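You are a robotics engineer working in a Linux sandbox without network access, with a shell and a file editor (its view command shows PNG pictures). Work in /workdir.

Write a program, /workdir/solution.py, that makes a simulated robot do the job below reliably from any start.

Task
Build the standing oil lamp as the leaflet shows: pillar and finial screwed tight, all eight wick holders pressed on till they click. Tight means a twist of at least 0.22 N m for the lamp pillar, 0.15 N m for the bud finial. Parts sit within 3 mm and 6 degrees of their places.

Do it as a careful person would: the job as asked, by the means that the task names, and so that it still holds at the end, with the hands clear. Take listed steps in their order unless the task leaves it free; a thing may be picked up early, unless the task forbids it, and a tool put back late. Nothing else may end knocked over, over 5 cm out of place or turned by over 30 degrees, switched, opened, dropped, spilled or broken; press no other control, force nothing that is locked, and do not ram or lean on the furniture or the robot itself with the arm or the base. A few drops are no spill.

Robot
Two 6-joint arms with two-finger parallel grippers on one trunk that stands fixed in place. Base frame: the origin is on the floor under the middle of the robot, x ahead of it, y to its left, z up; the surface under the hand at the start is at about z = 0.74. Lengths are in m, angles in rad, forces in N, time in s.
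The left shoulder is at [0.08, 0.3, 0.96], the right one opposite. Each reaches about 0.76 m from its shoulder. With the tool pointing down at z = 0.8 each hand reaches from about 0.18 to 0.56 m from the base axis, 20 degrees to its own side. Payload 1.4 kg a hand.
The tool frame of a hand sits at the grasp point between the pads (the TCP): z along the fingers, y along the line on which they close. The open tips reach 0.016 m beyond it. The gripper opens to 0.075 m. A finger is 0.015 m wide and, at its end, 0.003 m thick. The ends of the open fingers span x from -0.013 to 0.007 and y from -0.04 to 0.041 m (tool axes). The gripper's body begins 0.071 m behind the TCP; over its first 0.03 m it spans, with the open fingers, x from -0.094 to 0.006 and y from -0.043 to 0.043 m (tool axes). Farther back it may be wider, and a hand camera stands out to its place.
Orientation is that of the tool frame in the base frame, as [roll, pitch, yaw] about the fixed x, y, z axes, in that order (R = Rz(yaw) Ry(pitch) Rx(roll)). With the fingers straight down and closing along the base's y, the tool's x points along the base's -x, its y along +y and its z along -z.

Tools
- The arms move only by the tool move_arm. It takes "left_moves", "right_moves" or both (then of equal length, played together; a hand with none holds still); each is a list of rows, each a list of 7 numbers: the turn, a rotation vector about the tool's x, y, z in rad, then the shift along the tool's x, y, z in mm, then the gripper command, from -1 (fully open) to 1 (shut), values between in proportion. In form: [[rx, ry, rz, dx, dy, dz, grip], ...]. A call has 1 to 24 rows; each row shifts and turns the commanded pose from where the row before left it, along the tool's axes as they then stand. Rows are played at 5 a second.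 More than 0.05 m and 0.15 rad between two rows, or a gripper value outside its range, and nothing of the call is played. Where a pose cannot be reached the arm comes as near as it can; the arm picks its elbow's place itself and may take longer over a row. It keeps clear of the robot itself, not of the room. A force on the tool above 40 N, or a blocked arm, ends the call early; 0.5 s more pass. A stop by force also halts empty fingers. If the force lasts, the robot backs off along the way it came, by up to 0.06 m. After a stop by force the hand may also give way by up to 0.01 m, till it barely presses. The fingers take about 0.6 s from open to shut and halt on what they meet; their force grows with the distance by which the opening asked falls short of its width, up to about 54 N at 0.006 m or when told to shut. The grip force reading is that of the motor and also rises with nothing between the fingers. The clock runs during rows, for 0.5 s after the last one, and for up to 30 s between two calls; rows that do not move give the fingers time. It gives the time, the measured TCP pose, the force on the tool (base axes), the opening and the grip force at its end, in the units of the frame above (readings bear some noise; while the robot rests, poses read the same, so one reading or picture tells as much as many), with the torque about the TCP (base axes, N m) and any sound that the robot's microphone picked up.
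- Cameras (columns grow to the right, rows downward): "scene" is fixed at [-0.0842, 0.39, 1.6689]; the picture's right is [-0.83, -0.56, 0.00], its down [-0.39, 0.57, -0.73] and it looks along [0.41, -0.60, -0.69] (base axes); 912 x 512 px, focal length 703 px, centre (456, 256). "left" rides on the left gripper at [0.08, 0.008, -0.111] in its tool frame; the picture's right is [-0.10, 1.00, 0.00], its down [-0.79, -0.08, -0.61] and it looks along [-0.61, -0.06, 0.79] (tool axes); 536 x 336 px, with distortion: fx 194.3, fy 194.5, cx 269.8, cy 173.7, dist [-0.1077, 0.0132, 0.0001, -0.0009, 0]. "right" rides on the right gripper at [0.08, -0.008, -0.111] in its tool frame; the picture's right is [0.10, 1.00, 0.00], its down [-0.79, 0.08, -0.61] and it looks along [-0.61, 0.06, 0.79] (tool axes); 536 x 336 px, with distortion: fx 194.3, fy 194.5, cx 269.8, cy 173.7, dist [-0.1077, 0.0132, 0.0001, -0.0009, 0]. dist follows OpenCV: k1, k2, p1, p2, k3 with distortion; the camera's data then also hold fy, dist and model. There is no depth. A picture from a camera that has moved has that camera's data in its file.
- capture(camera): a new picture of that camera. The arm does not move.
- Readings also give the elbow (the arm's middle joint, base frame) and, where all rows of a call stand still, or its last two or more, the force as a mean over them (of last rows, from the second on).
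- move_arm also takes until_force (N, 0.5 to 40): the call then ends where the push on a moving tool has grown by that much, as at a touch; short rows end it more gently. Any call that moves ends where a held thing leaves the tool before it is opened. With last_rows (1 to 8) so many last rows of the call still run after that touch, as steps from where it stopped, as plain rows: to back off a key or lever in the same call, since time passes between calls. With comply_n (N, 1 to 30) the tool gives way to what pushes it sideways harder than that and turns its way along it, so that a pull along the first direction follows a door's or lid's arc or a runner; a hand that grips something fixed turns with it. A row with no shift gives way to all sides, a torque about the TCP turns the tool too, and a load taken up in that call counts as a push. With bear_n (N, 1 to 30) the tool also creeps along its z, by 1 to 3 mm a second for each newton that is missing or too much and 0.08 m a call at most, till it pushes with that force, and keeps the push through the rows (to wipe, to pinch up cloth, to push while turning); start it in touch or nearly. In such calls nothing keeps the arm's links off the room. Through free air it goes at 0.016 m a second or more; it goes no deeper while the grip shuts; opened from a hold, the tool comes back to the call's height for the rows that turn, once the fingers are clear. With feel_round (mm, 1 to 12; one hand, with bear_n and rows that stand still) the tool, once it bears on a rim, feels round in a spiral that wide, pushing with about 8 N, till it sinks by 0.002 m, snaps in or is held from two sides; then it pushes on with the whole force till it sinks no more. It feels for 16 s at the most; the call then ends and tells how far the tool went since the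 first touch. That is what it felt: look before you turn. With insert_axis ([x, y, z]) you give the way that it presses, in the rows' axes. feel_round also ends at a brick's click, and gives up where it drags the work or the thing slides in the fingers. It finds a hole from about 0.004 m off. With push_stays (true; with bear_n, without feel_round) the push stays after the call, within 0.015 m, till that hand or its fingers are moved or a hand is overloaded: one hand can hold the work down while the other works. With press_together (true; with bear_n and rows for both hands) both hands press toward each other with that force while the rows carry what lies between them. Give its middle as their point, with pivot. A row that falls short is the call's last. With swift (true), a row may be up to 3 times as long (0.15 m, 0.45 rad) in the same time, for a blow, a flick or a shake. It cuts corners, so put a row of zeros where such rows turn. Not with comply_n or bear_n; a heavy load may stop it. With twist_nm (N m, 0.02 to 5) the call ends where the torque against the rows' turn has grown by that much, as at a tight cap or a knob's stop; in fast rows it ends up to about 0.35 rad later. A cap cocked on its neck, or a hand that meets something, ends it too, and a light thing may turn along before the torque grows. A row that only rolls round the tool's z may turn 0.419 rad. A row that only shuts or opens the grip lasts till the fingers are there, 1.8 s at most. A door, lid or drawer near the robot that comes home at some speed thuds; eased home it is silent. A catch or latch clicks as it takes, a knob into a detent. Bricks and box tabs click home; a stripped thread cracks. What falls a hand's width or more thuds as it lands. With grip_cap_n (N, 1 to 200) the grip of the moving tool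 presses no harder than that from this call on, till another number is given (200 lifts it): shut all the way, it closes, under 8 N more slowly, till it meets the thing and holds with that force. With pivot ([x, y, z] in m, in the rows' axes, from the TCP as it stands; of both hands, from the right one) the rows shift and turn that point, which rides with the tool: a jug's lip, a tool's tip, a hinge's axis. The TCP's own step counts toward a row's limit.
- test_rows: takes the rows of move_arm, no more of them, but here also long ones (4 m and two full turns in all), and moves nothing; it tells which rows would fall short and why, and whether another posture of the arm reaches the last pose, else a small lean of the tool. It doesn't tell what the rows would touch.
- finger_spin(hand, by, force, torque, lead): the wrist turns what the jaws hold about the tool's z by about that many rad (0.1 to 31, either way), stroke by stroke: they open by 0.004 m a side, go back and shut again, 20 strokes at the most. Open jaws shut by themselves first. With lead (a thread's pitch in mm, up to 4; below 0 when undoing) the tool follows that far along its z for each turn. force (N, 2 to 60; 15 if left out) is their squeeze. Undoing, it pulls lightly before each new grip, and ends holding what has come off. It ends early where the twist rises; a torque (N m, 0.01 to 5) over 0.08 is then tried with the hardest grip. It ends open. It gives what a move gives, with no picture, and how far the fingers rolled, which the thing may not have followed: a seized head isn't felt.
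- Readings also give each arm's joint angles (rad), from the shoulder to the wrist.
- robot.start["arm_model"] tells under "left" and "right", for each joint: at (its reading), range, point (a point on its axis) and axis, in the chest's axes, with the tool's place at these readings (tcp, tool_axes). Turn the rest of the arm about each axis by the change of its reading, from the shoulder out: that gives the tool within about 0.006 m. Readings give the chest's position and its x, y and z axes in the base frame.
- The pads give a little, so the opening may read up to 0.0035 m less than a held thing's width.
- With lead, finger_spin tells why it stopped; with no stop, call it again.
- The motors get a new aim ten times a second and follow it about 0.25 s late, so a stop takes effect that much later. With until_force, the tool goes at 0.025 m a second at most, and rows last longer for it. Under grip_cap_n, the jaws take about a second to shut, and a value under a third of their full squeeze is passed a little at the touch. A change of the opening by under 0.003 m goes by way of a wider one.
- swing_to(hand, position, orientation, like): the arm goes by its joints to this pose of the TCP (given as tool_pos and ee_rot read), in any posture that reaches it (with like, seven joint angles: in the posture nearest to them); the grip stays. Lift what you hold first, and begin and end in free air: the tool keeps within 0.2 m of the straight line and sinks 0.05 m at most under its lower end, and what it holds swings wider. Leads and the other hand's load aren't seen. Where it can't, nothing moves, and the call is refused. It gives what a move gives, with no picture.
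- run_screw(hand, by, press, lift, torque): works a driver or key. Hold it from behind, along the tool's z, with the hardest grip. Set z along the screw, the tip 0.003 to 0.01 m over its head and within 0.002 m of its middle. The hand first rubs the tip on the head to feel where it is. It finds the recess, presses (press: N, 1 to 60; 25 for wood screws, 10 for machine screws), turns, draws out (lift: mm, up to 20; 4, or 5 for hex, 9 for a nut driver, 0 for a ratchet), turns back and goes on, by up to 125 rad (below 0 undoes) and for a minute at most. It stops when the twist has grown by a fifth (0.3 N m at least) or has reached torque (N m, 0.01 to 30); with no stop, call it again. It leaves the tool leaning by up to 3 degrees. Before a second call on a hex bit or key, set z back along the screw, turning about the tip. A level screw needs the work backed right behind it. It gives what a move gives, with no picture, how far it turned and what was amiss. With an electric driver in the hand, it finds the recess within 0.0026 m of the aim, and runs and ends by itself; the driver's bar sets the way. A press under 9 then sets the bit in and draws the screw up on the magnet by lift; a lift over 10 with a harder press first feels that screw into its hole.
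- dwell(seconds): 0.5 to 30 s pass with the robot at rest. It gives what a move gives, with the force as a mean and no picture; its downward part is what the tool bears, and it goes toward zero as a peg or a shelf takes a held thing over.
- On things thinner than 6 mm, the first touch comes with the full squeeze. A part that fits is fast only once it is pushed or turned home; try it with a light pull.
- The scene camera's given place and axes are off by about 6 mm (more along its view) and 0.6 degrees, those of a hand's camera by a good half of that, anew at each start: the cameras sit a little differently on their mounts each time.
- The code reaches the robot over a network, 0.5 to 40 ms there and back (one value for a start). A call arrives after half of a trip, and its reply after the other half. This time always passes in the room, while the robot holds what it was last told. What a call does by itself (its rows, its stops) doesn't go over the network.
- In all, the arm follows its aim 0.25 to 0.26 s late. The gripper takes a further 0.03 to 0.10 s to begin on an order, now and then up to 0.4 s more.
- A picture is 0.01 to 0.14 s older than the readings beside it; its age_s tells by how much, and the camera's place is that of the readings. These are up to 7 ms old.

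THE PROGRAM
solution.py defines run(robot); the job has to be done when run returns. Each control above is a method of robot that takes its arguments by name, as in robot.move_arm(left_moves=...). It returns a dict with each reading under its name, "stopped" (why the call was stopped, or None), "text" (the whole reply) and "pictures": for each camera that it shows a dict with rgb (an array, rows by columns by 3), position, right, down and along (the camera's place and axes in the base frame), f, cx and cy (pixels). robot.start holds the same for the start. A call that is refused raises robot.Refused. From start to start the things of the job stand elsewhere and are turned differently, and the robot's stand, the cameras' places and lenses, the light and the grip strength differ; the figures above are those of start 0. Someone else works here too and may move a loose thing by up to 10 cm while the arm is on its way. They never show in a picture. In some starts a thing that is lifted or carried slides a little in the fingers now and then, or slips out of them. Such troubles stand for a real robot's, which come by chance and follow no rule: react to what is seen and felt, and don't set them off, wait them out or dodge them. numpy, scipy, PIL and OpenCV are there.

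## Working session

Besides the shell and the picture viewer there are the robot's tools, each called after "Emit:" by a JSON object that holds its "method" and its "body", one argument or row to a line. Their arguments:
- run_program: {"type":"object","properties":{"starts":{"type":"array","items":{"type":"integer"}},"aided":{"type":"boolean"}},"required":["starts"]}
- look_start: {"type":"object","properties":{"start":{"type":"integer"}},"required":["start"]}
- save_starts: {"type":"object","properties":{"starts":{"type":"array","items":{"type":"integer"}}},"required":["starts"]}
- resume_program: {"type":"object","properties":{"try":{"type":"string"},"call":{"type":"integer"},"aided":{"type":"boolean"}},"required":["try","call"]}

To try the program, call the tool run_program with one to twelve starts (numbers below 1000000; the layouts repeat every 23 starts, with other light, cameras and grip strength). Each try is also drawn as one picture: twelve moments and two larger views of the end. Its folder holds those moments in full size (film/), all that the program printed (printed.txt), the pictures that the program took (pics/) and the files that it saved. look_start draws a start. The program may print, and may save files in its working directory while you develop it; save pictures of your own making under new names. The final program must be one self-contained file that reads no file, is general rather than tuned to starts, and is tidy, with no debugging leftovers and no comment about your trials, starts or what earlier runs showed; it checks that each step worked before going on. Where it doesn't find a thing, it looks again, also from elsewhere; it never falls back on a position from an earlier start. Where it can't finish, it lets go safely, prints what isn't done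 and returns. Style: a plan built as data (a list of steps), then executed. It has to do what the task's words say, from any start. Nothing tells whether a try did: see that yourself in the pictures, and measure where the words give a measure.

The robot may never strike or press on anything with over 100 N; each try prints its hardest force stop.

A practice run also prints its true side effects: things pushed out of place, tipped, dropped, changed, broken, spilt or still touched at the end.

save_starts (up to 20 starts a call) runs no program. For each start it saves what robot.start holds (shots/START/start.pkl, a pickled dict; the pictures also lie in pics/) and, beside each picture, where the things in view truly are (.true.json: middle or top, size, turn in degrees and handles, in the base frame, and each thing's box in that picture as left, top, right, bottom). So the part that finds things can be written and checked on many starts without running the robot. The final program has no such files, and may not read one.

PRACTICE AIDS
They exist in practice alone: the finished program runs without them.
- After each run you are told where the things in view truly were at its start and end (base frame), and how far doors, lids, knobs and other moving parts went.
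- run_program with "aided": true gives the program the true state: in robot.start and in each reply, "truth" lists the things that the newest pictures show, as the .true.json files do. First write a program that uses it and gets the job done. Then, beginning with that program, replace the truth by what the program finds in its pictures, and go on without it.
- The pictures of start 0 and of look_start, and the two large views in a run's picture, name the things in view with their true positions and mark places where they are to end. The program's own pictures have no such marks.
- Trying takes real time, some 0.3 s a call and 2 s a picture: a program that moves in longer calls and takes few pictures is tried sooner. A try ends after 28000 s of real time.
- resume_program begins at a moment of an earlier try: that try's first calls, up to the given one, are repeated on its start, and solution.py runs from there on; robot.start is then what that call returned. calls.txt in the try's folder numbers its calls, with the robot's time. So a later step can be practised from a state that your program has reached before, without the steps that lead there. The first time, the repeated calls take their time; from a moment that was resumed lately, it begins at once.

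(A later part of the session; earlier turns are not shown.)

```bash
cd /workdir; ls; ls src dev; wc -l src/*.py; cat solution.py; ls runs | tail -15
```

```text
dev
pics
runs
shots
solution.py
src
src_018
src_024
src_031
start0
view
dev:
__pycache__
brd.py
cal.py
cmp.py
crop.py
d1.py
d2.py
drift.py
dry.py
ed.py
errors0.pkl
errors8.pkl
feas.py
fing.py
fit1.py
four.py
fr1.py
fr2.py
fr3.py
hb.py
held.py
idn.py
jt.py
kin.py
lay.py
lying.py
lying2.py
lying3.py
map0.pkl
mem.py
mkviews.py
mv.sh
objs.pkl
ovs.py
pecks.py
pins.py
plot.py
pose_baluster.pkl
pose_drip.pkl
pose_finial.pkl
pose_five.pkl
pose_foot.pkl
pose_holder.pkl
pose_knop.pkl
pose_pillar.pkl
pose_ring.pkl
pose_three.pkl
prof.py
prof2.py
prof3.py
prof4.py
rb.py
rel.py
rel2.py
sfm.py
show.py
slides.py
sv.py
t1.py
t10.py
t11.py
t12.py
t13.py
t14.py
t15.py
t2.py
t3.py
t4.py
t5.py
t6.py
t7.py
t8.py
t9.py
tab.py
tight.py
tips.py
tour.py
tr2.py
tr3.py
tr4.py
tracer.py
trunk.py
views0.pkl
views8.pkl
vw.py
wrapper.py
xp.py

src:
__pycache__
a_base.py
b_shapes.py
c_room.py
d_hand.py
e_bench.py
f_find.py
g_plan.py
h_scene.py
i_build.py
   474 src/a_base.py
   165 src/b_shapes.py
   105 src/c_room.py
   214 src/d_hand.py
   126 src/e_bench.py
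   195 src/f_find.py
   137 src/g_plan.py
   212 src/h_scene.py
   534 src/i_build.py
  2162 total
import sys
sys.path.insert(0,'/workdir/dev')
import tracer
def run(robot):
    tracer.run(robot,attempts=3)
030_start5
030_start6
030_start8
031_start1
031_start13
031_start2
031_start20
031_start3
031_start4
031_start6
031_start9
032_start0
033_start0
034_start0
036_start0
```

```bash
cd /workdir; cat src/a_base.py src/b_shapes.py
```

```text
import cv2
import numpy as np
from scipy import ndimage
from scipy.spatial.transform import Rotation

MM = 1e-3
DEG = np.pi / 180
TABLE_Z = 0.74
UP = np.array([0.0, 0.0, 1.0])


# ---------------------------------------------------------------- geometry

def rot(vector):
    return cv2.Rodrigues(np.asarray(vector, float))[0]


def rotvec(matrix):
    return Rotation.from_matrix(matrix[:3, :3]).as_rotvec()


def pose(position=(0, 0, 0), axes=np.eye(3)):
    result = np.eye(4)
    result[:3, :3], result[:3, 3] = axes, position
    return result


def pose_from_axes(position, x, y, z):
    u, _, v = np.linalg.svd(np.array([x, y, z], float).T)
    return pose(position, u @ v)


def inverse(frame):
    return pose(-frame[:3, :3].T @ frame[:3, 3], frame[:3, :3].T)


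def apply(frame, points):
    return np.asarray(points) @ frame[:3, :3].T + frame[:3, 3]


def apply_each(frames, points):
    return points @ np.swapaxes(frames[..., :3, :3], -1, -2) + frames[..., None, :3, 3]


def shifted(frames, shift):
    result = np.array(frames)
    result[..., :3, 3] += shift
    return result


def raised(frames, height):
    return shifted(frames, UP * height)


def turn_about(point, vector):
    """The motion that turns space about a line through a point."""
    axes = rot(vector)
    return pose(point - axes @ point, axes)


def between(a, b, share):
    axes = a[:3, :3] @ rot(share * rotvec(inverse(a) @ b))
    return pose(a[:3, 3] + share * (b[:3, 3] - a[:3, 3]), axes)


def unit(vectors):
    return vectors / (np.linalg.norm(vectors, axis=-1, keepdims=True) + 1e-12)


def length(vectors):
    return np.linalg.norm(vectors, axis=-1)


def wrap(angle, period=2 * np.pi):
    return (angle + period / 2) % period - period / 2


def heading(vector):
    return np.arctan2(vector[1], vector[0])


def along(angle):
    return np.array([np.cos(angle), np.sin(angle), 0.0])


def turns(axis, angles):
    """Poses turned about the x, y or z axis (0, 1, 2), one for each angle."""
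    angles, a, b = np.asarray(angles, float), (axis + 1) % 3, (axis + 2) % 3
    frames = np.tile(np.eye(4), angles.shape + (1, 1))
    frames[..., a, a] = frames[..., b, b] = np.cos(angles)
    frames[..., b, a], frames[..., a, b] = np.sin(angles), -np.sin(angles)
    return frames


def tool_turns(yaw, tilt=0.0, roll=0.0):
    """Fingers down with the gripper's body toward yaw, leaning toward yaw by tilt, rolled about the fingers."""
    return turns(2, yaw) @ turns(1, np.pi - np.asarray(tilt)) @ turns(2, roll)


def grid(*ranges):
    """All combinations of the ranges' values, one array for each range."""
    return [values.ravel() for values in np.meshgrid(*ranges, indexing="ij")]


def thin(points, cell):
    return points[np.unique(np.floor(points / cell).astype(int), axis=0, return_index=True)[1]]


def segment_distance(points, a, b):
    share = np.clip(np.sum((points - a) * (b - a), -1) / np.sum((b - a) ** 2, -1), 0, 1)
    return length(points - a - share[..., None] * (b - a))


# ---------------------------------------------------------------- the arm as it really stands

class ArmModel:
    """Kinematics of one arm, and the errors between its readings and its true pose."""

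    MOVING = [0, 1, 3, 4, 5, 6]
    UPPER, FORE, WRIST, CRANK, ELBOW_BEND = 0.264, 0.2522, 0.074, 0.02, 0.2402
    HAND = np.array([0.044, 0.0, 0.1663])
    # joint zeros (6), camera turn (3), camera shift (3), sag per N m (joints 2 to 5), play (joints 4 and 5),
    # the base's lean (2) and shift (3)
    PRIOR = np.r_[np.zeros(12), np.array([0.05, 0.09, 0.25, 0.5, 0.1, 0.08]) * DEG, np.zeros(5)]
    SPREAD = np.r_[[3 * DEG] * 6, [0.35 * DEG] * 3, [4 * MM] * 3, np.array([0.02, 0.04, 0.15, 0.2, 0.05, 0.05]) * DEG,
                   [0.5 * DEG] * 2, 8 * MM, 8 * MM, 4 * MM]
    JITTER = np.array([0.08, 0.04, 0.05, 0.08, 0.12, 0.12]) * DEG

    def __init__(self, start, side):
        model, chest = start["arm_model"][side], np.array(start["chest position"])
        self.side, self.mirror = side, 1 if side == "right" else -1
        self.at = np.array(model["at"])[self.MOVING]
        self.limits = np.array(model["range"])[self.MOVING]
        self.points = np.array(model["point"])[self.MOVING] + chest
        self.axes = unit(np.array(model["axis"])[self.MOVING])
        self.home = pose_from_axes(model["tcp"] + chest, *model["tool_axes"])
        self.base = np.r_[self.points[0, :2], self.points[1, 2]]
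        self.mount = inverse(self.read(start)) @ camera_pose(start["pictures"][side])
        self.errors = self.PRIOR.copy()

    def read(self, reply):
        axes = Rotation.from_euler("xyz", reply[self.side + "_ee_rot"]).as_matrix()
        return pose(reply[self.side + "_tool_pos"], axes)

    def angles(self, reply):
        return np.array(reply[self.side + "_joint angles"])[self.MOVING]

    def chain(self, q):
        """The tool's pose, and a point and the axis of each joint."""
        frame, points, axes = np.eye(4), [], []
        for point, axis, angle in zip(self.points, self.axes, q - self.at):
            points.append(apply(frame, point))
            axes.append(frame[:3, :3] @ axis)
            frame = frame @ turn_about(point, axis * angle)
        return frame @ self.home, np.array(points), np.array(axes)

    def solve(self, tools):
        """Joint angles for tool poses, and whether the arm is long enough for them."""
        tools = np.asarray(tools)
        wrist = tools[..., :3, 3] - tools[..., :3, :3] @ self.HAND - self.base
        bearing = np.arctan2(wrist[..., 1], wrist[..., 0])
        c, s = np.cos(bearing)[..., None], np.sin(bearing)[..., None]
        out = c * tools[..., 0, :3] + s * tools[..., 1, :3]
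        side = c * tools[..., 1, :3] - s * tools[..., 0, :3]
        pitch = np.arctan2(out[..., 2], tools[..., 2, 2]) % (2 * np.pi)
        u = length(wrist[..., :2]) - self.CRANK - self.WRIST * np.sin(pitch)
        v = wrist[..., 2] - self.WRIST * np.cos(pitch)
        stretch = (u * u + v * v - self.UPPER ** 2 - self.FORE ** 2) / (2 * self.UPPER * self.FORE)
        bend = np.arccos(np.clip(stretch, -1, np.cos(3 * DEG)))
        shoulder = np.arctan2(u, v) - np.arctan2(self.FORE * np.sin(bend), self.UPPER + self.FORE * np.cos(bend))
        elbow = bend + self.ELBOW_BEND
        q = np.stack([self.mirror * bearing, shoulder, elbow, pitch - shoulder - elbow,
                      np.pi / 2 - self.mirror * np.arcsin(np.clip(side[..., 2], -1, 1)),
                      self.mirror * np.arctan2(side[..., 0], side[..., 1])], -1)
        return q, abs(stretch) < 1

    def postures(self, tools):
        """Joint angles as they would read at true tool poses, and how far they keep from the joints' limits."""
        q, reached = self.solve(inverse(self.stand()) @ tools)
        q = q - self.errors[:6]
        return q, np.where(reached, self.margin(q), -1.0)

    def margin(self, q):
        limits = np.minimum(q - self.limits[:, 0], self.limits[:, 1] - q).min(-1)
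        return np.minimum(limits, (q[..., 2] - self.ELBOW_BEND - 2 * DEG) / 2)

    def within(self, q, margin):
        return np.clip(q, self.limits[:, 0] + margin, self.limits[:, 1] - margin)

    def tools(self, q):
        """True tool poses and skeletons for joint angles as read."""
        tools, skeletons = self.forward(q + self.errors[:6])
        return self.stand() @ tools, apply(self.stand(), skeletons)

    def forward(self, q):
        """Tool poses for arrays of joint angles, and the arm's skeleton: shoulder, elbow, wrist, the wrist's motor."""
        bearing, shoulder, elbow, wrist, swing, roll = np.moveaxis(np.asarray(q)[..., None], -2, 0)
        out = np.concatenate([np.cos(bearing), self.mirror * np.sin(bearing), 0 * bearing], -1)
        side = np.cross(UP, out)

        def way(pitch):
            return np.sin(pitch) * out + np.cos(pitch) * UP

        pitch = shoulder + elbow + wrist
        first = self.base + self.CRANK * out
        second = first + self.UPPER * way(shoulder)
        third = second + self.FORE * way(shoulder + elbow - self.ELBOW_BEND)
        centre = third + self.WRIST * way(pitch)
        z = np.sin(swing) * way(pitch) + self.mirror * np.cos(swing) * side
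        x, y = way(pitch + np.pi / 2), np.cross(z, way(pitch + np.pi / 2))
        x, y = np.cos(roll) * x + self.mirror * np.sin(roll) * y, np.cos(roll) * y - self.mirror * np.sin(roll) * x
        tools = np.zeros(out.shape[:-1] + (4, 4))
        tools[..., :3, :3], tools[..., 3, 3] = np.stack([x, y, z], -1), 1
        tools[..., :3, 3] = centre + tools[..., :3, :3] @ self.HAND
        return tools, np.stack([first, second, third, centre, centre + 0.06 * way(pitch - np.pi / 2)], -2)

    def error_terms(self, q):
        """How the error figures add up to each joint's error in this posture."""
        tool, points, axes = self.chain(q)
        wrist = apply(tool, -self.HAND)
        masses = [(1.4, (points[1] + points[2]) / 2), (1.0, (points[2] + points[3]) / 2),
                  (0.45, 0.7 * wrist + 0.3 * points[3]), (0.9, wrist + 0.053 * tool[:3, 2])]
        terms = np.zeros((6, len(self.PRIOR)))
        terms[:, :6] = np.eye(6)
        for j in range(1, 5):
            moment = sum(mass * (centre - points[j]) for mass, centre in masses[j - 1:])
            torque = 9.81 * (axes[j, 1] * moment[0] - axes[j, 0] * moment[1])
            terms[j, 11 + j] = torque
            if j >= 3:
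                terms[j, 13 + j] = np.tanh(torque / 0.03)
        return terms

    def stand(self):
        return shifted(turn_about(self.base, np.r_[self.errors[18:20], 0]), self.errors[20:23])

    def correction(self, q, slack=0.0):
        """The motion that takes the pose as read to the true pose."""
        true = self.stand() @ self.chain(q + self.error_terms(q) @ self.errors + slack)[0]
        return true @ inverse(self.chain(q)[0])

    def camera_in_tool(self):
        return self.mount @ pose(self.errors[9:12], rot(self.errors[6:9]))

    def twists(self, q, camera):
        """The camera's twist (turn, then shift at the origin) for each error figure and for each joint."""
        terms = self.error_terms(q)
        _, points, axes = self.chain(q + terms @ self.errors)
        points, axes = apply(self.stand(), points), axes @ self.stand()[:3, :3].T
        joints = np.vstack([axes.T, np.cross(points, axes).T])
        figures = joints @ terms
        figures[:, 6:9] = np.vstack([camera[:3, :3], np.cross(camera[:3, 3], camera[:3, :3].T).T])
        figures[3:, 9:12] = camera[:3, :3]
        figures[:, 18:20] = np.vstack([np.eye(3), np.cross(self.base, np.eye(3)).T])[:, :2]
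        figures[3:, 20:23] = np.eye(3)
        return figures, joints


# ---------------------------------------------------------------- pictures

def camera_pose(picture):
    return pose_from_axes(picture["position"], picture["right"], picture["down"], picture["along"])


def blur(image, sigma):
    return cv2.GaussianBlur(image, (0, 0), sigma)


def grown(mask, pixels):
    """A mask widened by so many pixels, or narrowed if that is negative."""
    disc = cv2.getStructuringElement(cv2.MORPH_ELLIPSE, (2 * abs(pixels) + 1,) * 2)
    return (cv2.dilate if pixels > 0 else cv2.erode)(np.uint8(mask), disc) > 0


def sample(image, pixels, outside=0.0):
    """Bilinear values of an image at an array of pixels."""
    flat = np.asarray(pixels, np.float32).reshape(-1, 2)
    padded = np.zeros((len(flat) // 512 + 1, 512, 2), np.float32)
    padded.reshape(-1, 2)[:len(flat)] = flat
    values = cv2.remap(image, padded, None, cv2.INTER_LINEAR, borderValue=(outside,) * 4)
    return values.reshape(-1, *image.shape[2:])[:len(flat)].reshape(np.shape(pixels)[:-1] + image.shape[2:])


class View:
    """A picture with its camera's pose. Its pixels are sorted into table, warm (brass, wood) and pale (paper)."""

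    def __init__(self, picture, arm=None, reply=None):
        self.rgb = np.asarray(picture["rgb"]).astype(np.float32)
        self.focal = np.array([picture["f"], picture.get("fy", picture["f"])])
        self.centre = np.array([picture["cx"], picture["cy"]], float)
        self.dist = np.array(picture.get("dist", np.zeros(5)), float)
        self.given = self.camera = camera_pose(picture)
        self.arm, self.slack = arm, np.zeros(6)
        if arm:
            self.q, self.gap = arm.angles(reply), reply[arm.side + "_finger_gap"]
            self.place()
        red, green, blue = np.moveaxis(np.log(blur(self.rgb, 0.8) + 6), 2, 0)
        teal = (green - red > 0.15) & (blue - red > 0.1) & (green - blue > -0.12)
        hue, light = np.median([(blue - red)[teal], green[teal]], 1) if teal.sum() > 200 else (0.35, 4.9)
        self.table = (blue - red > 0.45 * hue) & (green - red > 0.12) & (green - blue > -0.12)
        self.warm = (green - blue > 0.2) & ~self.table
        self.pale = (green > light + 0.2) & ~self.warm & ~self.table

    def place(self):
        """Put the camera where the arm's model says that it was."""
        arm = self.arm
        self.tool = arm.correction(self.q, self.slack) @ self.given @ inverse(arm.mount)
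        self.camera = self.tool @ arm.camera_in_tool()

    @property
    def eye(self):
        return self.camera[:3, 3]

    def project(self, points):
        local = (points - self.eye) @ self.camera[:3, :3]
        x, y = np.moveaxis(local[..., :2] / np.maximum(local[..., 2:], 1e-4), -1, 0)
        k1, k2, p1, p2, _ = self.dist
        r2 = np.minimum(x * x + y * y, 6.0)
        scale = 1 + r2 * (k1 + k2 * r2)
        bent = [x * scale + 2 * p1 * x * y + p2 * (r2 + 2 * x * x), y * scale + p1 * (r2 + 2 * y * y) + 2 * p2 * x * y]
        return np.clip(np.stack(bent, -1) * self.focal + self.centre, -9e3, 9e3)

    def region(self, corners):
        """The pixels within a flat polygon in space."""
        rim = np.linspace(corners, np.roll(corners, -1, 0), 60, axis=1).reshape(-1, 3)
        local = apply(inverse(self.camera), rim)
        local[:, 2] = np.maximum(local[:, 2], length(local[:, :2]) / 2.4)
        mask = np.zeros(self.table.shape, np.uint8)
        return cv2.fillPoly(mask, [np.int32(self.project(apply(self.camera, local)) * 16)], 1, shift=4) > 0

    def inside(self, pixels, border=2):
        rows, columns = self.rgb.shape[:2]
        return np.all((pixels > border) & (pixels < np.array([columns, rows]) - 1 - border), -1)


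# ---------------------------------------------------------------- the table's grain as a reference

class TableMap:
    """A mosaic of the table top's grain. Matching pictures by it calibrates the arms and places each picture."""

    CELL, ORIGIN, SHAPE = 1.25 * MM, np.array([-0.05, -1.0]), (800, 1400)
    HALF_PATCH, STRIDE = 18, 24

    def __init__(self):
        self.total = np.zeros(self.SHAPE, np.float32)
        self.weight = np.zeros(self.SHAPE, np.float32)

    @classmethod
    def points(cls, cells):
        xy = cls.ORIGIN + np.asarray(cells) * cls.CELL
        return np.concatenate([xy, np.full(xy.shape[:-1] + (1,), TABLE_Z)], -1)

    @classmethod
    def grain(cls, view):
< truncated lines 354-379 >
...              (b[window], a[patch]), (mask_b[window], a[patch] ** 2),
                (b[window] ** 2, mask_a[patch]), (mask_b[window], mask_a[patch])))
            score = cross / np.sqrt(np.maximum(own * other, 1e-10)) * (area > 0.25 * a[patch].size)
            sure = score * np.sqrt(np.maximum(area, 0) / a[patch].size)
            u, v = np.unravel_index(sure.argmax(), sure.shape)
            if sure[u, v] < 0.33 or not (0 < u < 2 * steps and 0 < v < 2 * steps):
                continue
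            fine = [np.clip((low - high) / (2 * min(low + high - 2 * top, -1e-6)), -1, 1)
                    for low, top, high in (score[u - 1:u + 2, v], score[u, v - 1:v + 2])]
            middle = np.argwhere(mask_a[patch] * mask_b[patch] > 0).mean(0) + (i - half, j - half)
            found.append([*middle, *(middle + (u - steps, v - steps) + fine), sure[u, v]])
        found = np.array(found).reshape(-1, 5)
        return cls.points(found[:, :2]), cls.points(found[:, 2:4]), found[:, 4]

    @staticmethod
    def ground(view, local):
        """Where rays (as points in the camera's frame) meet the table, and how that moves with the camera's twist."""
        rays = local @ view.camera[:3, :3].T
        points = view.eye + rays * ((TABLE_Z - view.eye[2]) / rays[:, 2:])
        slide = np.zeros((len(rays), 2, 3))
        slide[:, 0, 0] = slide[:, 1, 1] = 1
        slide[:, :, 2] = -rays[:, :2] / rays[:, 2:]
        return points[:, :2], np.concatenate([np.cross(points[:, None], slide), slide], 2)

    def calibrate(self, views, reaches=(0.04, 0.025, 0.01, 0.004, 0.003)):
        """Fit the arms' errors so that all views agree on the grain. Returns how many matches agree."""
        for reach in reaches:
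            agreeing = self._adjust(views, self._link(views, reach), reach)
        self.total[:], self.weight[:] = 0, 0
        for view in views:
            self.add(self.grain(view))
        return agreeing

    def _link(self, views, reach):
        grains = [(np.float16(image), weight > 0) for image, weight in map(self.grain, views)]
        seen, links = [mask[::8, ::8] for _, mask in grains], []
        for i, view in enumerate(views):
            shared = [np.sum(seen[i] & seen[j]) for j in range(i)]
            for j in set(np.argsort(shared)[-4:]) | set(range(max(i - 2, 0), i)):
                a, b, sure = self.match(grains[i], grains[j], reach)
                if len(sure) >= 4:
                    links.append((i, j, apply(inverse(view.camera), a), apply(inverse(views[j].camera), b), sure))
        return links

    def _adjust(self, views, links, reach):
        arms = list({view.arm.side: view.arm for view in views}.values())
        count = len(ArmModel.PRIOR)
        spread = np.r_[np.tile(ArmModel.SPREAD, len(arms)), np.tile(ArmModel.JITTER, len(views))]
        agreeing = 0
        for scale in np.geomspace(reach / 2, max(reach / 16, 0.5 * MM), 10):
            twists = np.zeros((len(views), 6, len(spread)))
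            for i, view in enumerate(views):
                first, own = count * arms.index(view.arm), count * len(arms) + 6 * i
                twists[i, :, first:first + count], twists[i, :, own:own + 6] = view.arm.twists(view.q, view.camera)
            offset = np.concatenate([arm.errors - arm.PRIOR for arm in arms] + [view.slack for view in views])
            normal, pull, agreeing = np.diag(spread ** -2), offset / spread ** 2, 0
            for i, j, a, b, sure in links:
                (here, move_a), (there, move_b) = self.ground(views[i], a), self.ground(views[j], b)
                miss = length(here - there)
                weight = np.repeat(sure ** 2 / (1 + (miss / scale) ** 2) ** 2 / (1.5 * scale) ** 2, 2)
                move, both = np.concatenate([move_a, -move_b], 2).reshape(-1, 12), np.vstack([twists[i], twists[j]])
                normal += both.T @ ((move.T * weight) @ move) @ both
                pull += both.T @ ((move.T * weight) @ (here - there).ravel())
                agreeing += np.sum(miss < MM)
            step = -np.linalg.solve(normal, pull)
            for k, arm in enumerate(arms):
                arm.errors = arm.errors + step[count * k:count * (k + 1)]
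            for view, change in zip(views, step[count * len(arms):].reshape(-1, 6)):
                view.slack = view.slack + change
                view.place()
        return agreeing

    def add(self, grain):
        self.total += grain[0] * grain[1] ** 2
        self.weight += grain[1] ** 2

    def register(self, view):
        """Correct a hand camera's pose by the mosaic, and add the picture to it. True if they matched."""
        mosaic = (self.total / (self.weight + 1e-6), self.weight)
        a, b, sure = self.match(self.grain(view), mosaic, 5 * MM)
        local, spread, miss = apply(inverse(view.camera), a), 1.5 * ArmModel.JITTER, np.zeros(0)
        for scale in np.geomspace(3 * MM, 0.5 * MM, 8) if len(sure) >= 6 else ():
            here, move = self.ground(view, local)
            miss = length(here - b[:, :2])
            weight = np.repeat(sure ** 2 / (1 + (miss / scale) ** 2) ** 2 / scale ** 2, 2)
            move = move.reshape(-1, 6) @ view.arm.twists(view.q, view.camera)[1]
            view.slack = view.slack - np.linalg.solve(
                (move.T * weight) @ move + np.diag(spread ** -2),
                (move.T * weight) @ (here - b[:, :2]).ravel() + view.slack / spread ** 2)
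            view.place()
        if np.sum(miss < MM) < 6:
            view.slack = np.zeros(6)
            view.place()
            return False
        self.add(self.grain(view))
        return True
from a_base import *
from scipy.spatial import ConvexHull


# ---------------------------------------------------------------- the lamp's parts

class Shape:
    """A turned part, given by its profile in mm (radius, height), with beaks drawn out of its rim if it has any.

    grip gives the height at which it is best held, its width there, and how high up it can still be held.
    """

    def __init__(self, name, profile, grip, beaks=0, beak=None, pins=(0, 0)):
        self.name, self.beaks = name, beaks
        self.grip_height, self.grip_width, self.grip_top = np.array(grip) * MM
        self.profile = np.array(profile, float) * MM
        self.height, self.base_radius = self.profile[:, 1].max(), self.profile[1, 0]
        pieces = [np.linspace(a, b, int(length(b - a) / (3 * MM)) + 1, endpoint=False)
                  for a, b in zip(self.profile, self.profile[1:])]
        radii, heights = np.vstack(pieces + [self.profile[-1:]]).T[:, :, None]
        count = 180 if beaks else 96 if radii.max() > 30 * MM else 48
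        angles = np.arange(count) * 2 * np.pi / count
        heights = heights + 0 * angles
        if beaks:
            reach, half_width, rise, power = beak
            point = np.clip(1 - abs(wrap(angles, 2 * np.pi / beaks)) / (half_width * DEG), 0, 1) ** power
            share = np.clip((radii - radii.max()) / (9 * MM) + 1, 0, 1) * point
            radii, heights = radii + share * reach * MM, heights + share * rise * MM
        self.grid = np.stack([radii * np.cos(angles), radii * np.sin(angles), heights], -1)
        self.radius = float(length(self.grid[..., :2]).max())
        low, high = self.grid[:-1], self.grid[1:]
        self.quads = np.stack([low, np.roll(low, -1, 1), np.roll(high, -1, 1), high], 2)
        self.middles = self.quads.mean(2)
        self.normals = unit(np.cross(self.quads[:, :, 2] - self.quads[:, :, 0],
                                     self.quads[:, :, 3] - self.quads[:, :, 1]))
        self.pins = [(pins[0] * along(2 * np.pi * k / beaks) + pins[1] * UP) * MM for k in range(beaks)]
        pins = [pin + UP * height * MM + along(angle) * 1.8 * MM
                for pin in self.pins for height in (2, 6) for angle in np.arange(4) * np.pi / 2]
        self.cloud = np.vstack([thin(self.grid[:len(pieces[0]) - 1:-1].reshape(-1, 3), 3.5 * MM), *pins])
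        self.skin = thin(self.grid.reshape(-1, 3), max(self.radius / 14, 1.2 * MM))
        self.hull = np.array([along(angle) * self.radius + UP * height
                              for angle in np.arange(8) * np.pi / 4 for height in (0, self.height)])

    def rests(self):
        """The ways in which the part can rest on a level surface, upright first, with its middle over the origin."""
        if self.radius > 0.04:
            return [np.eye(4)]
        (r, z), (last_r, last_z) = self.profile[1:].T, self.profile[:-1].T
        middle = UP * np.average((z + last_z) / 2, weights=(z - last_z) * (r * r + r * last_r + last_r * last_r))
        section = np.vstack([self.profile, self.profile * (-1, 1)])
        hull, found = ConvexHull(section), []
        for ends, (out, up, offset) in zip(section[hull.simplices], hull.equations):
            spots = np.sort((ends - middle[::2]) @ (-up, out))
            if out > -1e-6 and spots[0] < 0.5 * MM and spots[1] > -0.5 * MM and spots[1] - spots[0] > 2.5 * MM:
                frame = turns(1, np.arctan2(out, -up))
                found.append(shifted(frame, -apply(frame, middle) * (1, 1, 0) - UP * offset))
        return sorted(found, key=lambda frame: -frame[2, 2])

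    def distance(self, points):
        """Roughly, from points in the part's frame to the cylinder round it."""
        return np.maximum(length(points[..., :2]) - self.radius, abs(points[..., 2] - self.height / 2) - self.height / 2)

    def outline(self, view, frame):
        """Points of the part (in its own frame) on its outline in a view, and the outward normals in the picture."""
        eye = apply(inverse(frame), view.eye)
        front = np.sum(self.normals * (eye - self.middles), -1) > 0
        k, j = np.nonzero(front[:-1] != front[1:])
        m, n = np.nonzero(front != np.roll(front, -1, 1))
        ends = np.vstack([self.quads[k, j, 2:], self.quads[m, n, 1:3]])
        hidden = np.vstack([self.middles[k + front[k, j], j], self.middles[m, (n + front[m, n]) % front.shape[1]]])
        pixels = view.project(apply(frame, ends))
        middle, run = pixels.mean(1), pixels[:, 1] - pixels[:, 0]
        normals = unit(run[:, ::-1] * (1, -1))
        normals *= np.sign(np.sum(normals * (middle - view.project(apply(frame, hidden))), 1))[:, None]
        keep = view.inside(middle, 5)
        if keep.any():
            corner = middle[keep].min(0) - 4
            mask = self.paint(view, frame, corner, middle[keep].max(0) + 4 - corner, 2, front)
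            keep &= sample(mask, (middle + normals - corner) * 2) < 0.5
        return ends.mean(1)[keep], normals[keep], np.minimum(length(run), 2.0)[keep]

    def paint(self, view, frame, corner, size, zoom=1, front=None):
        """The part's silhouette within a window of the view."""
        if front is None:
            front = np.sum(self.normals * (apply(inverse(frame), view.eye) - self.middles), -1) > 0
        mask = np.zeros(np.ceil(np.asarray(size)[::-1] * zoom).astype(int), np.float32)
        for quad in np.int32((view.project(apply(frame, self.quads[front])) - corner) * zoom * 16):
            cv2.fillConvexPoly(mask, quad, 1.0, shift=4)
        return mask


def dish_profile(rim, rim_height, height):
    """Only a dish's bright lip counts as its outline: the wall below mirrors the table."""
    return [(0, rim_height - 1.6), (rim - 1, rim_height - 1.5), (rim, rim_height - 0.8), (rim - 0.7, rim_height),
            (rim - 9, 3), (12.2, 3), (12.2, height), (0, height)]


FOOT = Shape("foot", [(0, 2), (65.3, 2), (65.3, 7.2), (61.3, 11.6), (56, 14), (42, 21.5), (21.5, 28), (21.5, 32),
                      (3.7, 32), (3.9, 113), (3, 114), (0, 114)], (70, 7.6, 100))
DRIP_PLATE = Shape("drip plate", dish_profile(53.4, 12.1, 24), (15.5, 25.4, 23.5))
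KNOP = Shape("knop", [(0, 0), (12.8, 0), (12.8, 3), (21.5, 14.7), (21.5, 19), (12.8, 27), (12.6, 30), (0, 30)],
             (14, 43, 19))
RING = Shape("ribbed ring", [(0, 0), (14.5, 0), (17.3, 2.7), (17.3, 15), (15, 17.6), (0, 17.6)],
             (12.5, 34.6, 15))
PILLAR = Shape("pillar", [(0, 0), (16, 0), (16, 5), (11.8, 9), (11.8, 33), (17.2, 37), (17.2, 40.2), (2.9, 40.2),
                          (3, 127), (2, 128), (0, 128)], (68, 6, 120))
FIVE_DISH = Shape("five-beaked dish", dish_profile(63.4, 12.1, 24), (15.5, 25.4, 23.5),
                  5, (13.6, 10.9, 0.85, 1.05), (45, 4))
BALUSTER = Shape("baluster", [(0, 0), (12.4, 0), (12.4, 2), (8.5, 6.4), (15.4, 14.5), (15.4, 17.6), (9.2, 28),
                              (12.4, 30), (12.4, 32), (0, 32)], (14, 31, 17.5))
THREE_DISH = Shape("three-beaked dish", dish_profile(45.1, 12.4, 22), (15.5, 25.4, 22),
                   3, (14.1, 15.9, 0.9, 1.35), (26, 4))
FINIAL = Shape("finial", [(0, 0), (13.4, 0), (13.4, 12.5), (7, 15.5), (12, 21), (12.9, 27), (7.1, 38.4), (1, 48),
                          (0, 48)], (25, 26, 27))
HOLDER = Shape("wick holder", [(0, 0), (6.85, 0), (6.85, 16.7), (3.8, 20.2), (1.9, 20.5), (2.8, 24.3), (1.1, 31),
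                               (0, 31)], (13, 13.7, 16))
SHAPES = (FOOT, DRIP_PLATE, KNOP, RING, PILLAR, FIVE_DISH, BALUSTER, THREE_DISH, FINIAL, HOLDER)


class Thing:
    """A part and where it is. While it is held, in_hand is its pose in the tool's frame, and rest is how it stood."""

    def __init__(self, shape, frame):
        self.shape, self.frame, self.in_hand, self.rest = shape, frame, None, None

    @property
    def position(self):
        return self.frame[:3, 3]

    @property
    def middle(self):
        return apply(self.frame, UP * min(self.shape.grip_height, self.shape.height / 2))

    @property
    def points(self):
        return apply(self.frame, self.shape.cloud)

    @property
    def upright(self):
        return self.frame[2, 2] > 0.9

    @property
    def yaw(self):
        return heading(self.frame[:, 0])


def edge_image(view):
    """Colour channels in which the outlines of brass stand out more than its highlights."""
    if not hasattr(view, "edges"):
        red, green, blue = np.moveaxis(np.sqrt(blur(view.rgb, 0.5) + 4), 2, 0)
        view.edges = np.dstack([red - blue, 1.5 * (green - (red + blue) / 2), 0.2 * (red + green + blue) / 3])
    return view.edges


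def find_edges(view, pixels, normals, reach):
    """For outline points, how far out along their normals the edge lies (pixels), and how clear it is."""
    steps = np.arange(-reach - 1, reach + 1.01, 0.5)
    strip = sample(edge_image(view), pixels[:, None] + steps[:, None] * normals[:, None])
    slope = length(strip[:, 2:] - strip[:, :-2])
    left, peak, right = slope[:, :-2], slope[:, 1:-1], slope[:, 2:]
    score = (peak >= left) * (peak > right) * np.minimum(peak, 0.6) * np.exp(-0.7 * (steps[2:-2] / reach) ** 2)
    rows, best = np.arange(len(pixels)), score.argmax(1)
    left, peak, right = left[rows, best], peak[rows, best], right[rows, best]
    offset = steps[2:-2][best] + 0.25 * (left - right) / np.minimum(left + right - 2 * peak, -1e-6)
    return offset, np.clip((peak - 0.06) / 0.25, 0, 1) * (score[rows, best] > 0)
```

```bash
cd /workdir; cat src/c_room.py src/d_hand.py
```

```text
from b_shapes import *


# ---------------------------------------------------------------- the room that an arm takes up

class Solid:
    """Convex blocks, given by their corners in mm, with a table of distances to them."""

    def __init__(self, blocks, cell):
        blocks = [np.array(block, float) * MM for block in blocks]
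        self.blocks, self.corners, self.cell = blocks, np.vstack(blocks), cell
        self.low = self.corners.min(0) - 0.045
        self.last = np.int32((self.corners.max(0) + 0.045 - self.low) / cell)
        filled = np.zeros(self.last + 1, bool)
        for block in blocks:
            first, last = (np.int32((end - self.low) / cell) for end in (block.min(0), block.max(0) + 2 * cell))
            window = tuple(slice(a, b) for a, b in zip(first, last))
            points, planes = np.moveaxis(np.mgrid[window], 0, -1) * cell + self.low, ConvexHull(block).equations
            filled[window] |= np.all([points @ plane[:3] + plane[3] < cell / 3 for plane in planes], 0)
        inner, outer = (np.float32(ndimage.distance_transform_edt(mask)) for mask in (filled, ~filled))
        self.table = (outer - inner) * cell

    def distance(self, points):
        cells = np.clip(np.int32((points - self.low) / self.cell + 0.5), 0, self.last)
        return self.table[cells[..., 0], cells[..., 1], cells[..., 2]]


def slabs(*levels):
    """Corners of a block from its sections (z, x from, x to, y from, y to)."""
    return [(x, y, z) for z, *sides in levels for x in sides[:2] for y in sides[2:]]


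FINGER = Solid([slabs((16, -8, 6.5, 0, 3), (0, -20, 6.5, 0, 5), (-20, -35, 6.5, 0, 10)),
                slabs((-20, -35, 6.5, 0, 10), (-38, -55, 6.5, 0, 17)),
                slabs((-38, -55, 6.5, 0, 17), (-52, -94, 6.5, 0, 23), (-64, -94, 6.5, 0, 15))], MM)
PALM = Solid([slabs((-64, -94, 6.5, -43, 43), (-101, -94, 6.5, -43, 43)),
              [(-44 + 31 * np.cos(a), 31 * np.sin(a), z) for a in np.arange(8) * np.pi / 4 for z in (-95, -200)],
              slabs((-100, -96, -60, -18, 18), (-136, -96, -60, -18, 18)),
              slabs((-125, -44, 90, -16, 16), (-139, -44, 90, -16, 16)),
              [(x, y, z) for x, z in ((93, -113), (105, -128), (93, -149), (76, -129)) for y in (-22, 22)]], 2 * MM)


def hand_corners(gap):
    finger = FINGER.corners + (0, gap / 2, 0)
    return np.vstack([finger, finger * (1, -1, 1), PALM.corners])


def hand_distance(local, gap):
    """Distance from points in the tool frame to the hand."""
    beside = np.stack([local[..., 0], abs(local[..., 1]) - gap / 2, local[..., 2]], -1)
    return np.minimum(FINGER.distance(beside), PALM.distance(local))


TRUNK_MIDDLE, TRUNK_SIZE = np.array([0.0, 0.0, 0.83]), np.array([0.33, 0.9, 0.1])
TRUNK_EDGES = np.vstack([np.linspace(a, b, 113 if a[1] != b[1] else 14) for side in (-0.45, 0.45) for a, b in (
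    ((0.165, -0.45, 0.83 + side / 9), (0.165, 0.45, 0.83 + side / 9)), ((0.165, side, 0.78), (0.165, side, 0.88)),
    ((0.06, side, 0.78), (0.165, side, 0.78)), ((0.06, side, 0.88), (0.165, side, 0.88)))])


def trunk_distance(corners):
    return (abs(corners - TRUNK_MIDDLE) - TRUNK_SIZE / 2).max(-1).min(-1)


def behind_trunk(eyes, points):
    return trunk_distance(np.linspace(eyes, points, 24, axis=-2)) < 0.003


def own_clearance(model, q, gap):
    """For arrays of joint angles, how far the hand keeps from the table, the trunk and its own arm.

    The further a place is from the fingertips, the less exactly it is known, and the more room it is given.
    The robot itself keeps off the trunk by its readings, so the poses as read must be clear of it too.
    """
    (tools, skeletons), own = model.tools(q), hand_corners(gap)
    corners, read = apply_each(tools, own), model.forward(q)[0]
    trunk = trunk_distance(apply_each(read, own))
    near = np.float32(read[trunk < 0.04])
    edges = hand_distance((np.float32(TRUNK_EDGES) - near[:, None, :3, 3]) @ near[:, :3, :3], gap).min(-1)
    trunk[trunk < 0.04] = np.minimum(trunk[trunk < 0.04], edges + 0.002)
    return np.min([(corners[..., 2] - TABLE_Z - 0.018 * length(own)).min(-1) + 0.002,
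                   trunk, trunk_distance(corners) + 0.015,
                   segment_distance(corners, skeletons[:, :1], skeletons[:, 1:2]).min(-1) - 0.055,
                   segment_distance(corners, model.base, model.base - 0.1 * UP).min(-1) - 0.075], 0)


def clearance(model, q, gap, points, load=None):
    """For arrays of joint angles, how far the arm, its hand and its load keep from points."""
    tools, skeletons = model.tools(q)
    corners, room = apply_each(tools, hand_corners(gap)), np.full(len(q), 0.04)
    tall = thin(points[points[:, 2] > TABLE_Z + 0.09], 0.012)
    for part in np.array_split(np.arange(len(q)), len(q) // 30 + 1) if len(q) else ():
        def near(cloud, places, reach):
            return np.float32(cloud[np.all((cloud > places.min((0, 1)) - reach) & (cloud < places.max((0, 1)) + reach), 1)])

        frames = np.float32(tools[part])
        local = (near(points, corners[part], 0.12 if load else 0.04) - frames[:, None, :3, 3]) @ frames[:, :3, :3]
        found = [hand_distance(local, gap) - 0.02 * np.minimum(length(local), 0.2)]
        beside = near(tall, skeletons[part], 0.1)
        for link, radius in enumerate((0.055, 0.06, 0.045, 0.042)):
            found.append(segment_distance(beside, skeletons[part, link, None], skeletons[part, link + 1, None]) - radius)
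        if load:
            found.append(load.shape.distance(apply(inverse(load.in_hand), local)))
            found.append(apply_each(tools[part] @ load.in_hand, load.shape.hull)[..., 2] - TABLE_Z)
        room[part] = np.concatenate(found, 1).min(1, initial=0.04)
    return room
from c_room import *


# ---------------------------------------------------------------- moving a hand

class Trouble(Exception):
    """A step did not go as meant."""


class Hand:
    """One arm, moved by true poses of its tool.

    Slack and offset are what the last picture added to the arm's model. The aim runs ahead of the tool by the lead,
    against sag, and the command runs ahead of the aim by each joint's drag, against friction. The robot does not
    tell its command, so that is reckoned from the rows, and checked by where free moves end.
    """

    OPEN = 0.075
    # for each joint: how far friction holds it back, and how far it yields to a N m
    LAG = np.array([0.05, 0.15, 0.06, 0.36, 0.3, 0.36]) * DEG
    YIELD = np.array([0.13, 0.13, 0.15, 1.0, 1.2, 1.2]) * DEG
    TOUCH = 2.5

    def __init__(self, robot, side):
        self.robot, self.side, self.reply = robot, side, robot.start
        self.model = ArmModel(robot.start, side)
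        self.command, self.grip = self.model.read(robot.start), -1.0
        self.lead, self.slack, self.offset = np.zeros(6), np.zeros(6), np.eye(4)
        self.aim, self.drag, self.checks = self.command, np.zeros(6), 0
        self.load, self.hold, self.failures, self.clicked, self.resting = None, 0.0, [], False, False

    @property
    def read(self):
        return self.model.read(self.reply)

    @property
    def q(self):
        return self.model.solve(self.read)[0]

    @property
    def tool(self):
        return self.offset @ self.model.correction(self.q, self.slack) @ self.read

    @property
    def gap(self):
        return self.reply[self.side + "_finger_gap"]

    @property
    def borne(self):
        return self.reply[self.side + "_wrist_force"][2]

    @property
    def twist(self):
        return self.reply[self.side + "_wrist_torque"][2]

    def as_read(self, tool):
        """The pose that the arm reads when its tool truly stands at this one."""
        q = self.model.postures(tool)[0]
        for _ in range(2):
            read = inverse(self.offset @ self.model.correction(q, self.slack)) @ tool
            q = self.model.solve(read)[0]
        return read

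    def rows_to(self, aim, step=0.04):
        """Rows for a straight line to a pose as read, as far as it can be reached, rounded as the robot takes them."""
        start, rows = self.aim, []
        change = inverse(start) @ aim
        count = int(max(length(change[:3, 3]) / step, length(rotvec(change)) / 0.12)) + 1
        for k in range(1, count + 1):
            before, self.aim = self.aim, between(start, aim, k / count)
            q = self.model.solve(np.array([before, self.aim]))[0]
            self.drag = np.clip(self.drag + 10 * (q[1] - q[0]), -self.LAG, self.LAG)
            change = inverse(self.command) @ self.model.forward(self.model.within(q[1] + self.drag, 0.3 * DEG))[0]
            turn, shift = np.round(rotvec(change) / DEG, 2) * DEG, np.round(change[:3, 3] / MM, 1)
            self.command = self.command @ pose(shift * MM, rot(turn))
            rows.append([*turn.tolist(), *shift.tolist(), self.grip])
        return rows

    def still(self, count):
        return [[0.0] * 6 + [self.grip]] * count

    def send(self, rows):
        self.reply = self.robot.move_arm(**{self.side + "_moves": rows})
        self.clicked |= "snap" in str(self.reply.get("heard"))

    def rest(self):
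        """Wait till the arm has come to rest."""
        for _ in range(8):
            before = self.read
            self.send(self.still(1))
            if length(self.read[:3, 3] - before[:3, 3]) < 0.5 * MM:
                break

    def play(self, rows):
        """Play rows. It is trouble if they are cut short, or if the load has left the fingers."""
        for first in range(0, len(rows), 24):
            try:
                self.send(rows[first:first + 24])
                cause = self.reply["stopped"] or next((key for key in self.reply if "out of reach" in key), None)
            except self.robot.Refused as refusal:
                cause = str(refusal)
            if cause:
                self.rest()
                self.aim = self.command = self.read
                self.lead[:] = self.drag[:] = self.checks = 0
            if self.load and self.gap < 0.5 * self.hold:
                name, self.load = self.load.shape.name, None
                raise Trouble(f"the {name} slipped out of the fingers")
            if cause:
                raise Trouble(cause)

    def go(self, *tools, leads=None):
        """Go through true poses, in straight lines, with the present lead or with one for each pose."""
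        rows = []
        for tool, lead in zip(tools, leads or [self.lead] * len(tools)):
            read, self.lead = self.as_read(tool), lead.copy()
            rows += self.rows_to(pose(read[:3, 3] + lead[3:], rot(lead[:3]) @ read[:3, :3]), 0.012)
        self.play(rows and rows + self.still(1))

    def travel(self, space, tool):
        """Go to a true pose: straight out into free air, round what is in the way, and straight in."""
        leaving, entering = space.way_out(self.tool), space.way_out(tool)[::-1]
        way = space.route(*self.model.postures(np.array([leaving[-1], entering[0]]))[0])
        if way is None:
            raise Trouble("no free way")
        self.go(*leaving[1:])
        self.lead, self.slack, self.offset, rows = np.zeros(6), np.zeros(6), np.eye(4), []
        for first, last, room in zip(way[0], way[0][1:], way[1]):
            for q in space.line(first, last, float(np.clip(2 * room, 0.015, 0.06)))[1:]:
                rows += self.rows_to(self.model.forward(q)[0])
            rows += self.still(1)
        self.play(rows)
        if not self.load and self.model.margin(self.q) > 15 * DEG and length((self.read - self.aim)[:3, 3]) < 0.012:
            self.checks = min(self.checks + 1, 9)
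            self.command = shifted(self.command, (self.read - self.aim)[:3, 3] / (self.checks + 1))
        if len(entering) > 1:
            self.settle(entering[0], 2 * MM)
            self.go(*entering[1:])

    def miss(self, tool):
        now = self.tool
        return np.r_[rotvec(tool @ inverse(now)), tool[:3, 3] - now[:3, 3]]

    def above(self, tool):
        return self.tool[2, 3] - tool[2, 3]

    def learn(self, tool):
        """Lead the aim by what the soft joints fall short of this pose."""
        miss = self.miss(tool)
        self.lead += 0.6 * np.r_[miss[:3] * (abs(miss[:3]) > 0.6 * DEG), miss[3:]]
        self.lead = np.clip(self.lead, *np.outer((-1, 1), np.repeat((4 * DEG, 0.02), 3)))

    def settle(self, tool, tolerance=0.8 * MM):
        for _ in range(5):
            self.go(tool)
            miss = self.miss(tool)
            if length(miss[3:] * (1, 1, 0.5)) < tolerance and length(miss[:3]) < 1.2 * DEG:
                break
            self.learn(tool)

    def press(self, force, shift=0.0):
        """From where the hand stands, push straight down with a force, and rub sideways by a shift."""
        q = self.q
        tool, points, axes = self.model.chain(q)
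        torques = -force * np.cross(axes, tool[:3, 3] - points)[:, 2]
        self.play(self.rows_to(shifted(self.model.forward(q + self.YIELD * torques)[0], shift), 4 * MM) + self.still(1))

    def lower(self, tool, free, spots=(), beyond=0.0):
        """Go straight down to a pose, or a little beyond it, till something bears the hand or a click is heard.

        Heights count from the pose. Under the height free, what is held may be guided by a rod; near the heights
        in spots a touch is likely. Returns the height at which the hand ends.
        """
        height, forces, touches, self.clicked, self.resting = self.above(tool), [], [], False, False
        for _ in range(80):
            if height <= -beyond or self.clicked or self.resting:
                break
            nearest = min((abs(height - spot) for spot in spots), default=1.0)
            height = max(height - np.clip(0.5 * nearest - MM, 1.5 * MM, 5 * MM), -beyond)
            self.go(raised(tool, height))
            forces.append(self.borne)
            idle = np.median(forces[:3])
            if self.borne > idle + self.TOUCH or self.above(tool) > height + 6 * MM:
                self.press(idle + 2 * self.TOUCH)
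                height = self.above(tool)
                stalled = sum(abs(height - touch) < 0.7 * MM for touch in touches) >= 2
                self.resting = stalled or self.borne > idle + self.TOUCH
                touches.append(height)
            elif height >= free:
                self.learn(raised(tool, height))
        return self.above(tool)

    def relax(self):
        """Stop pushing on what the hand touches."""
        self.go(self.tool)

    def open_to(self, gap):
        grip, self.load = float(np.clip(1 - 2 * gap / self.OPEN, -1, 1)), None
        if grip != self.grip:
            self.grip = grip
            self.play(self.still(2))

    def shut(self, width):
        """Shut the fingers on something of this width."""
        opening, self.grip = self.gap, 1.0
        self.play(self.still(3))
        self.hold = self.gap
        if abs(self.gap + MM - width) > 2.7 * MM:
            self.open_to(opening)
            raise Trouble("the fingers did not close on the part")

    def picture(self):
        self.rest()
        return View(self.robot.capture(camera=self.side)["pictures"][self.side], self.model, self.reply)
```

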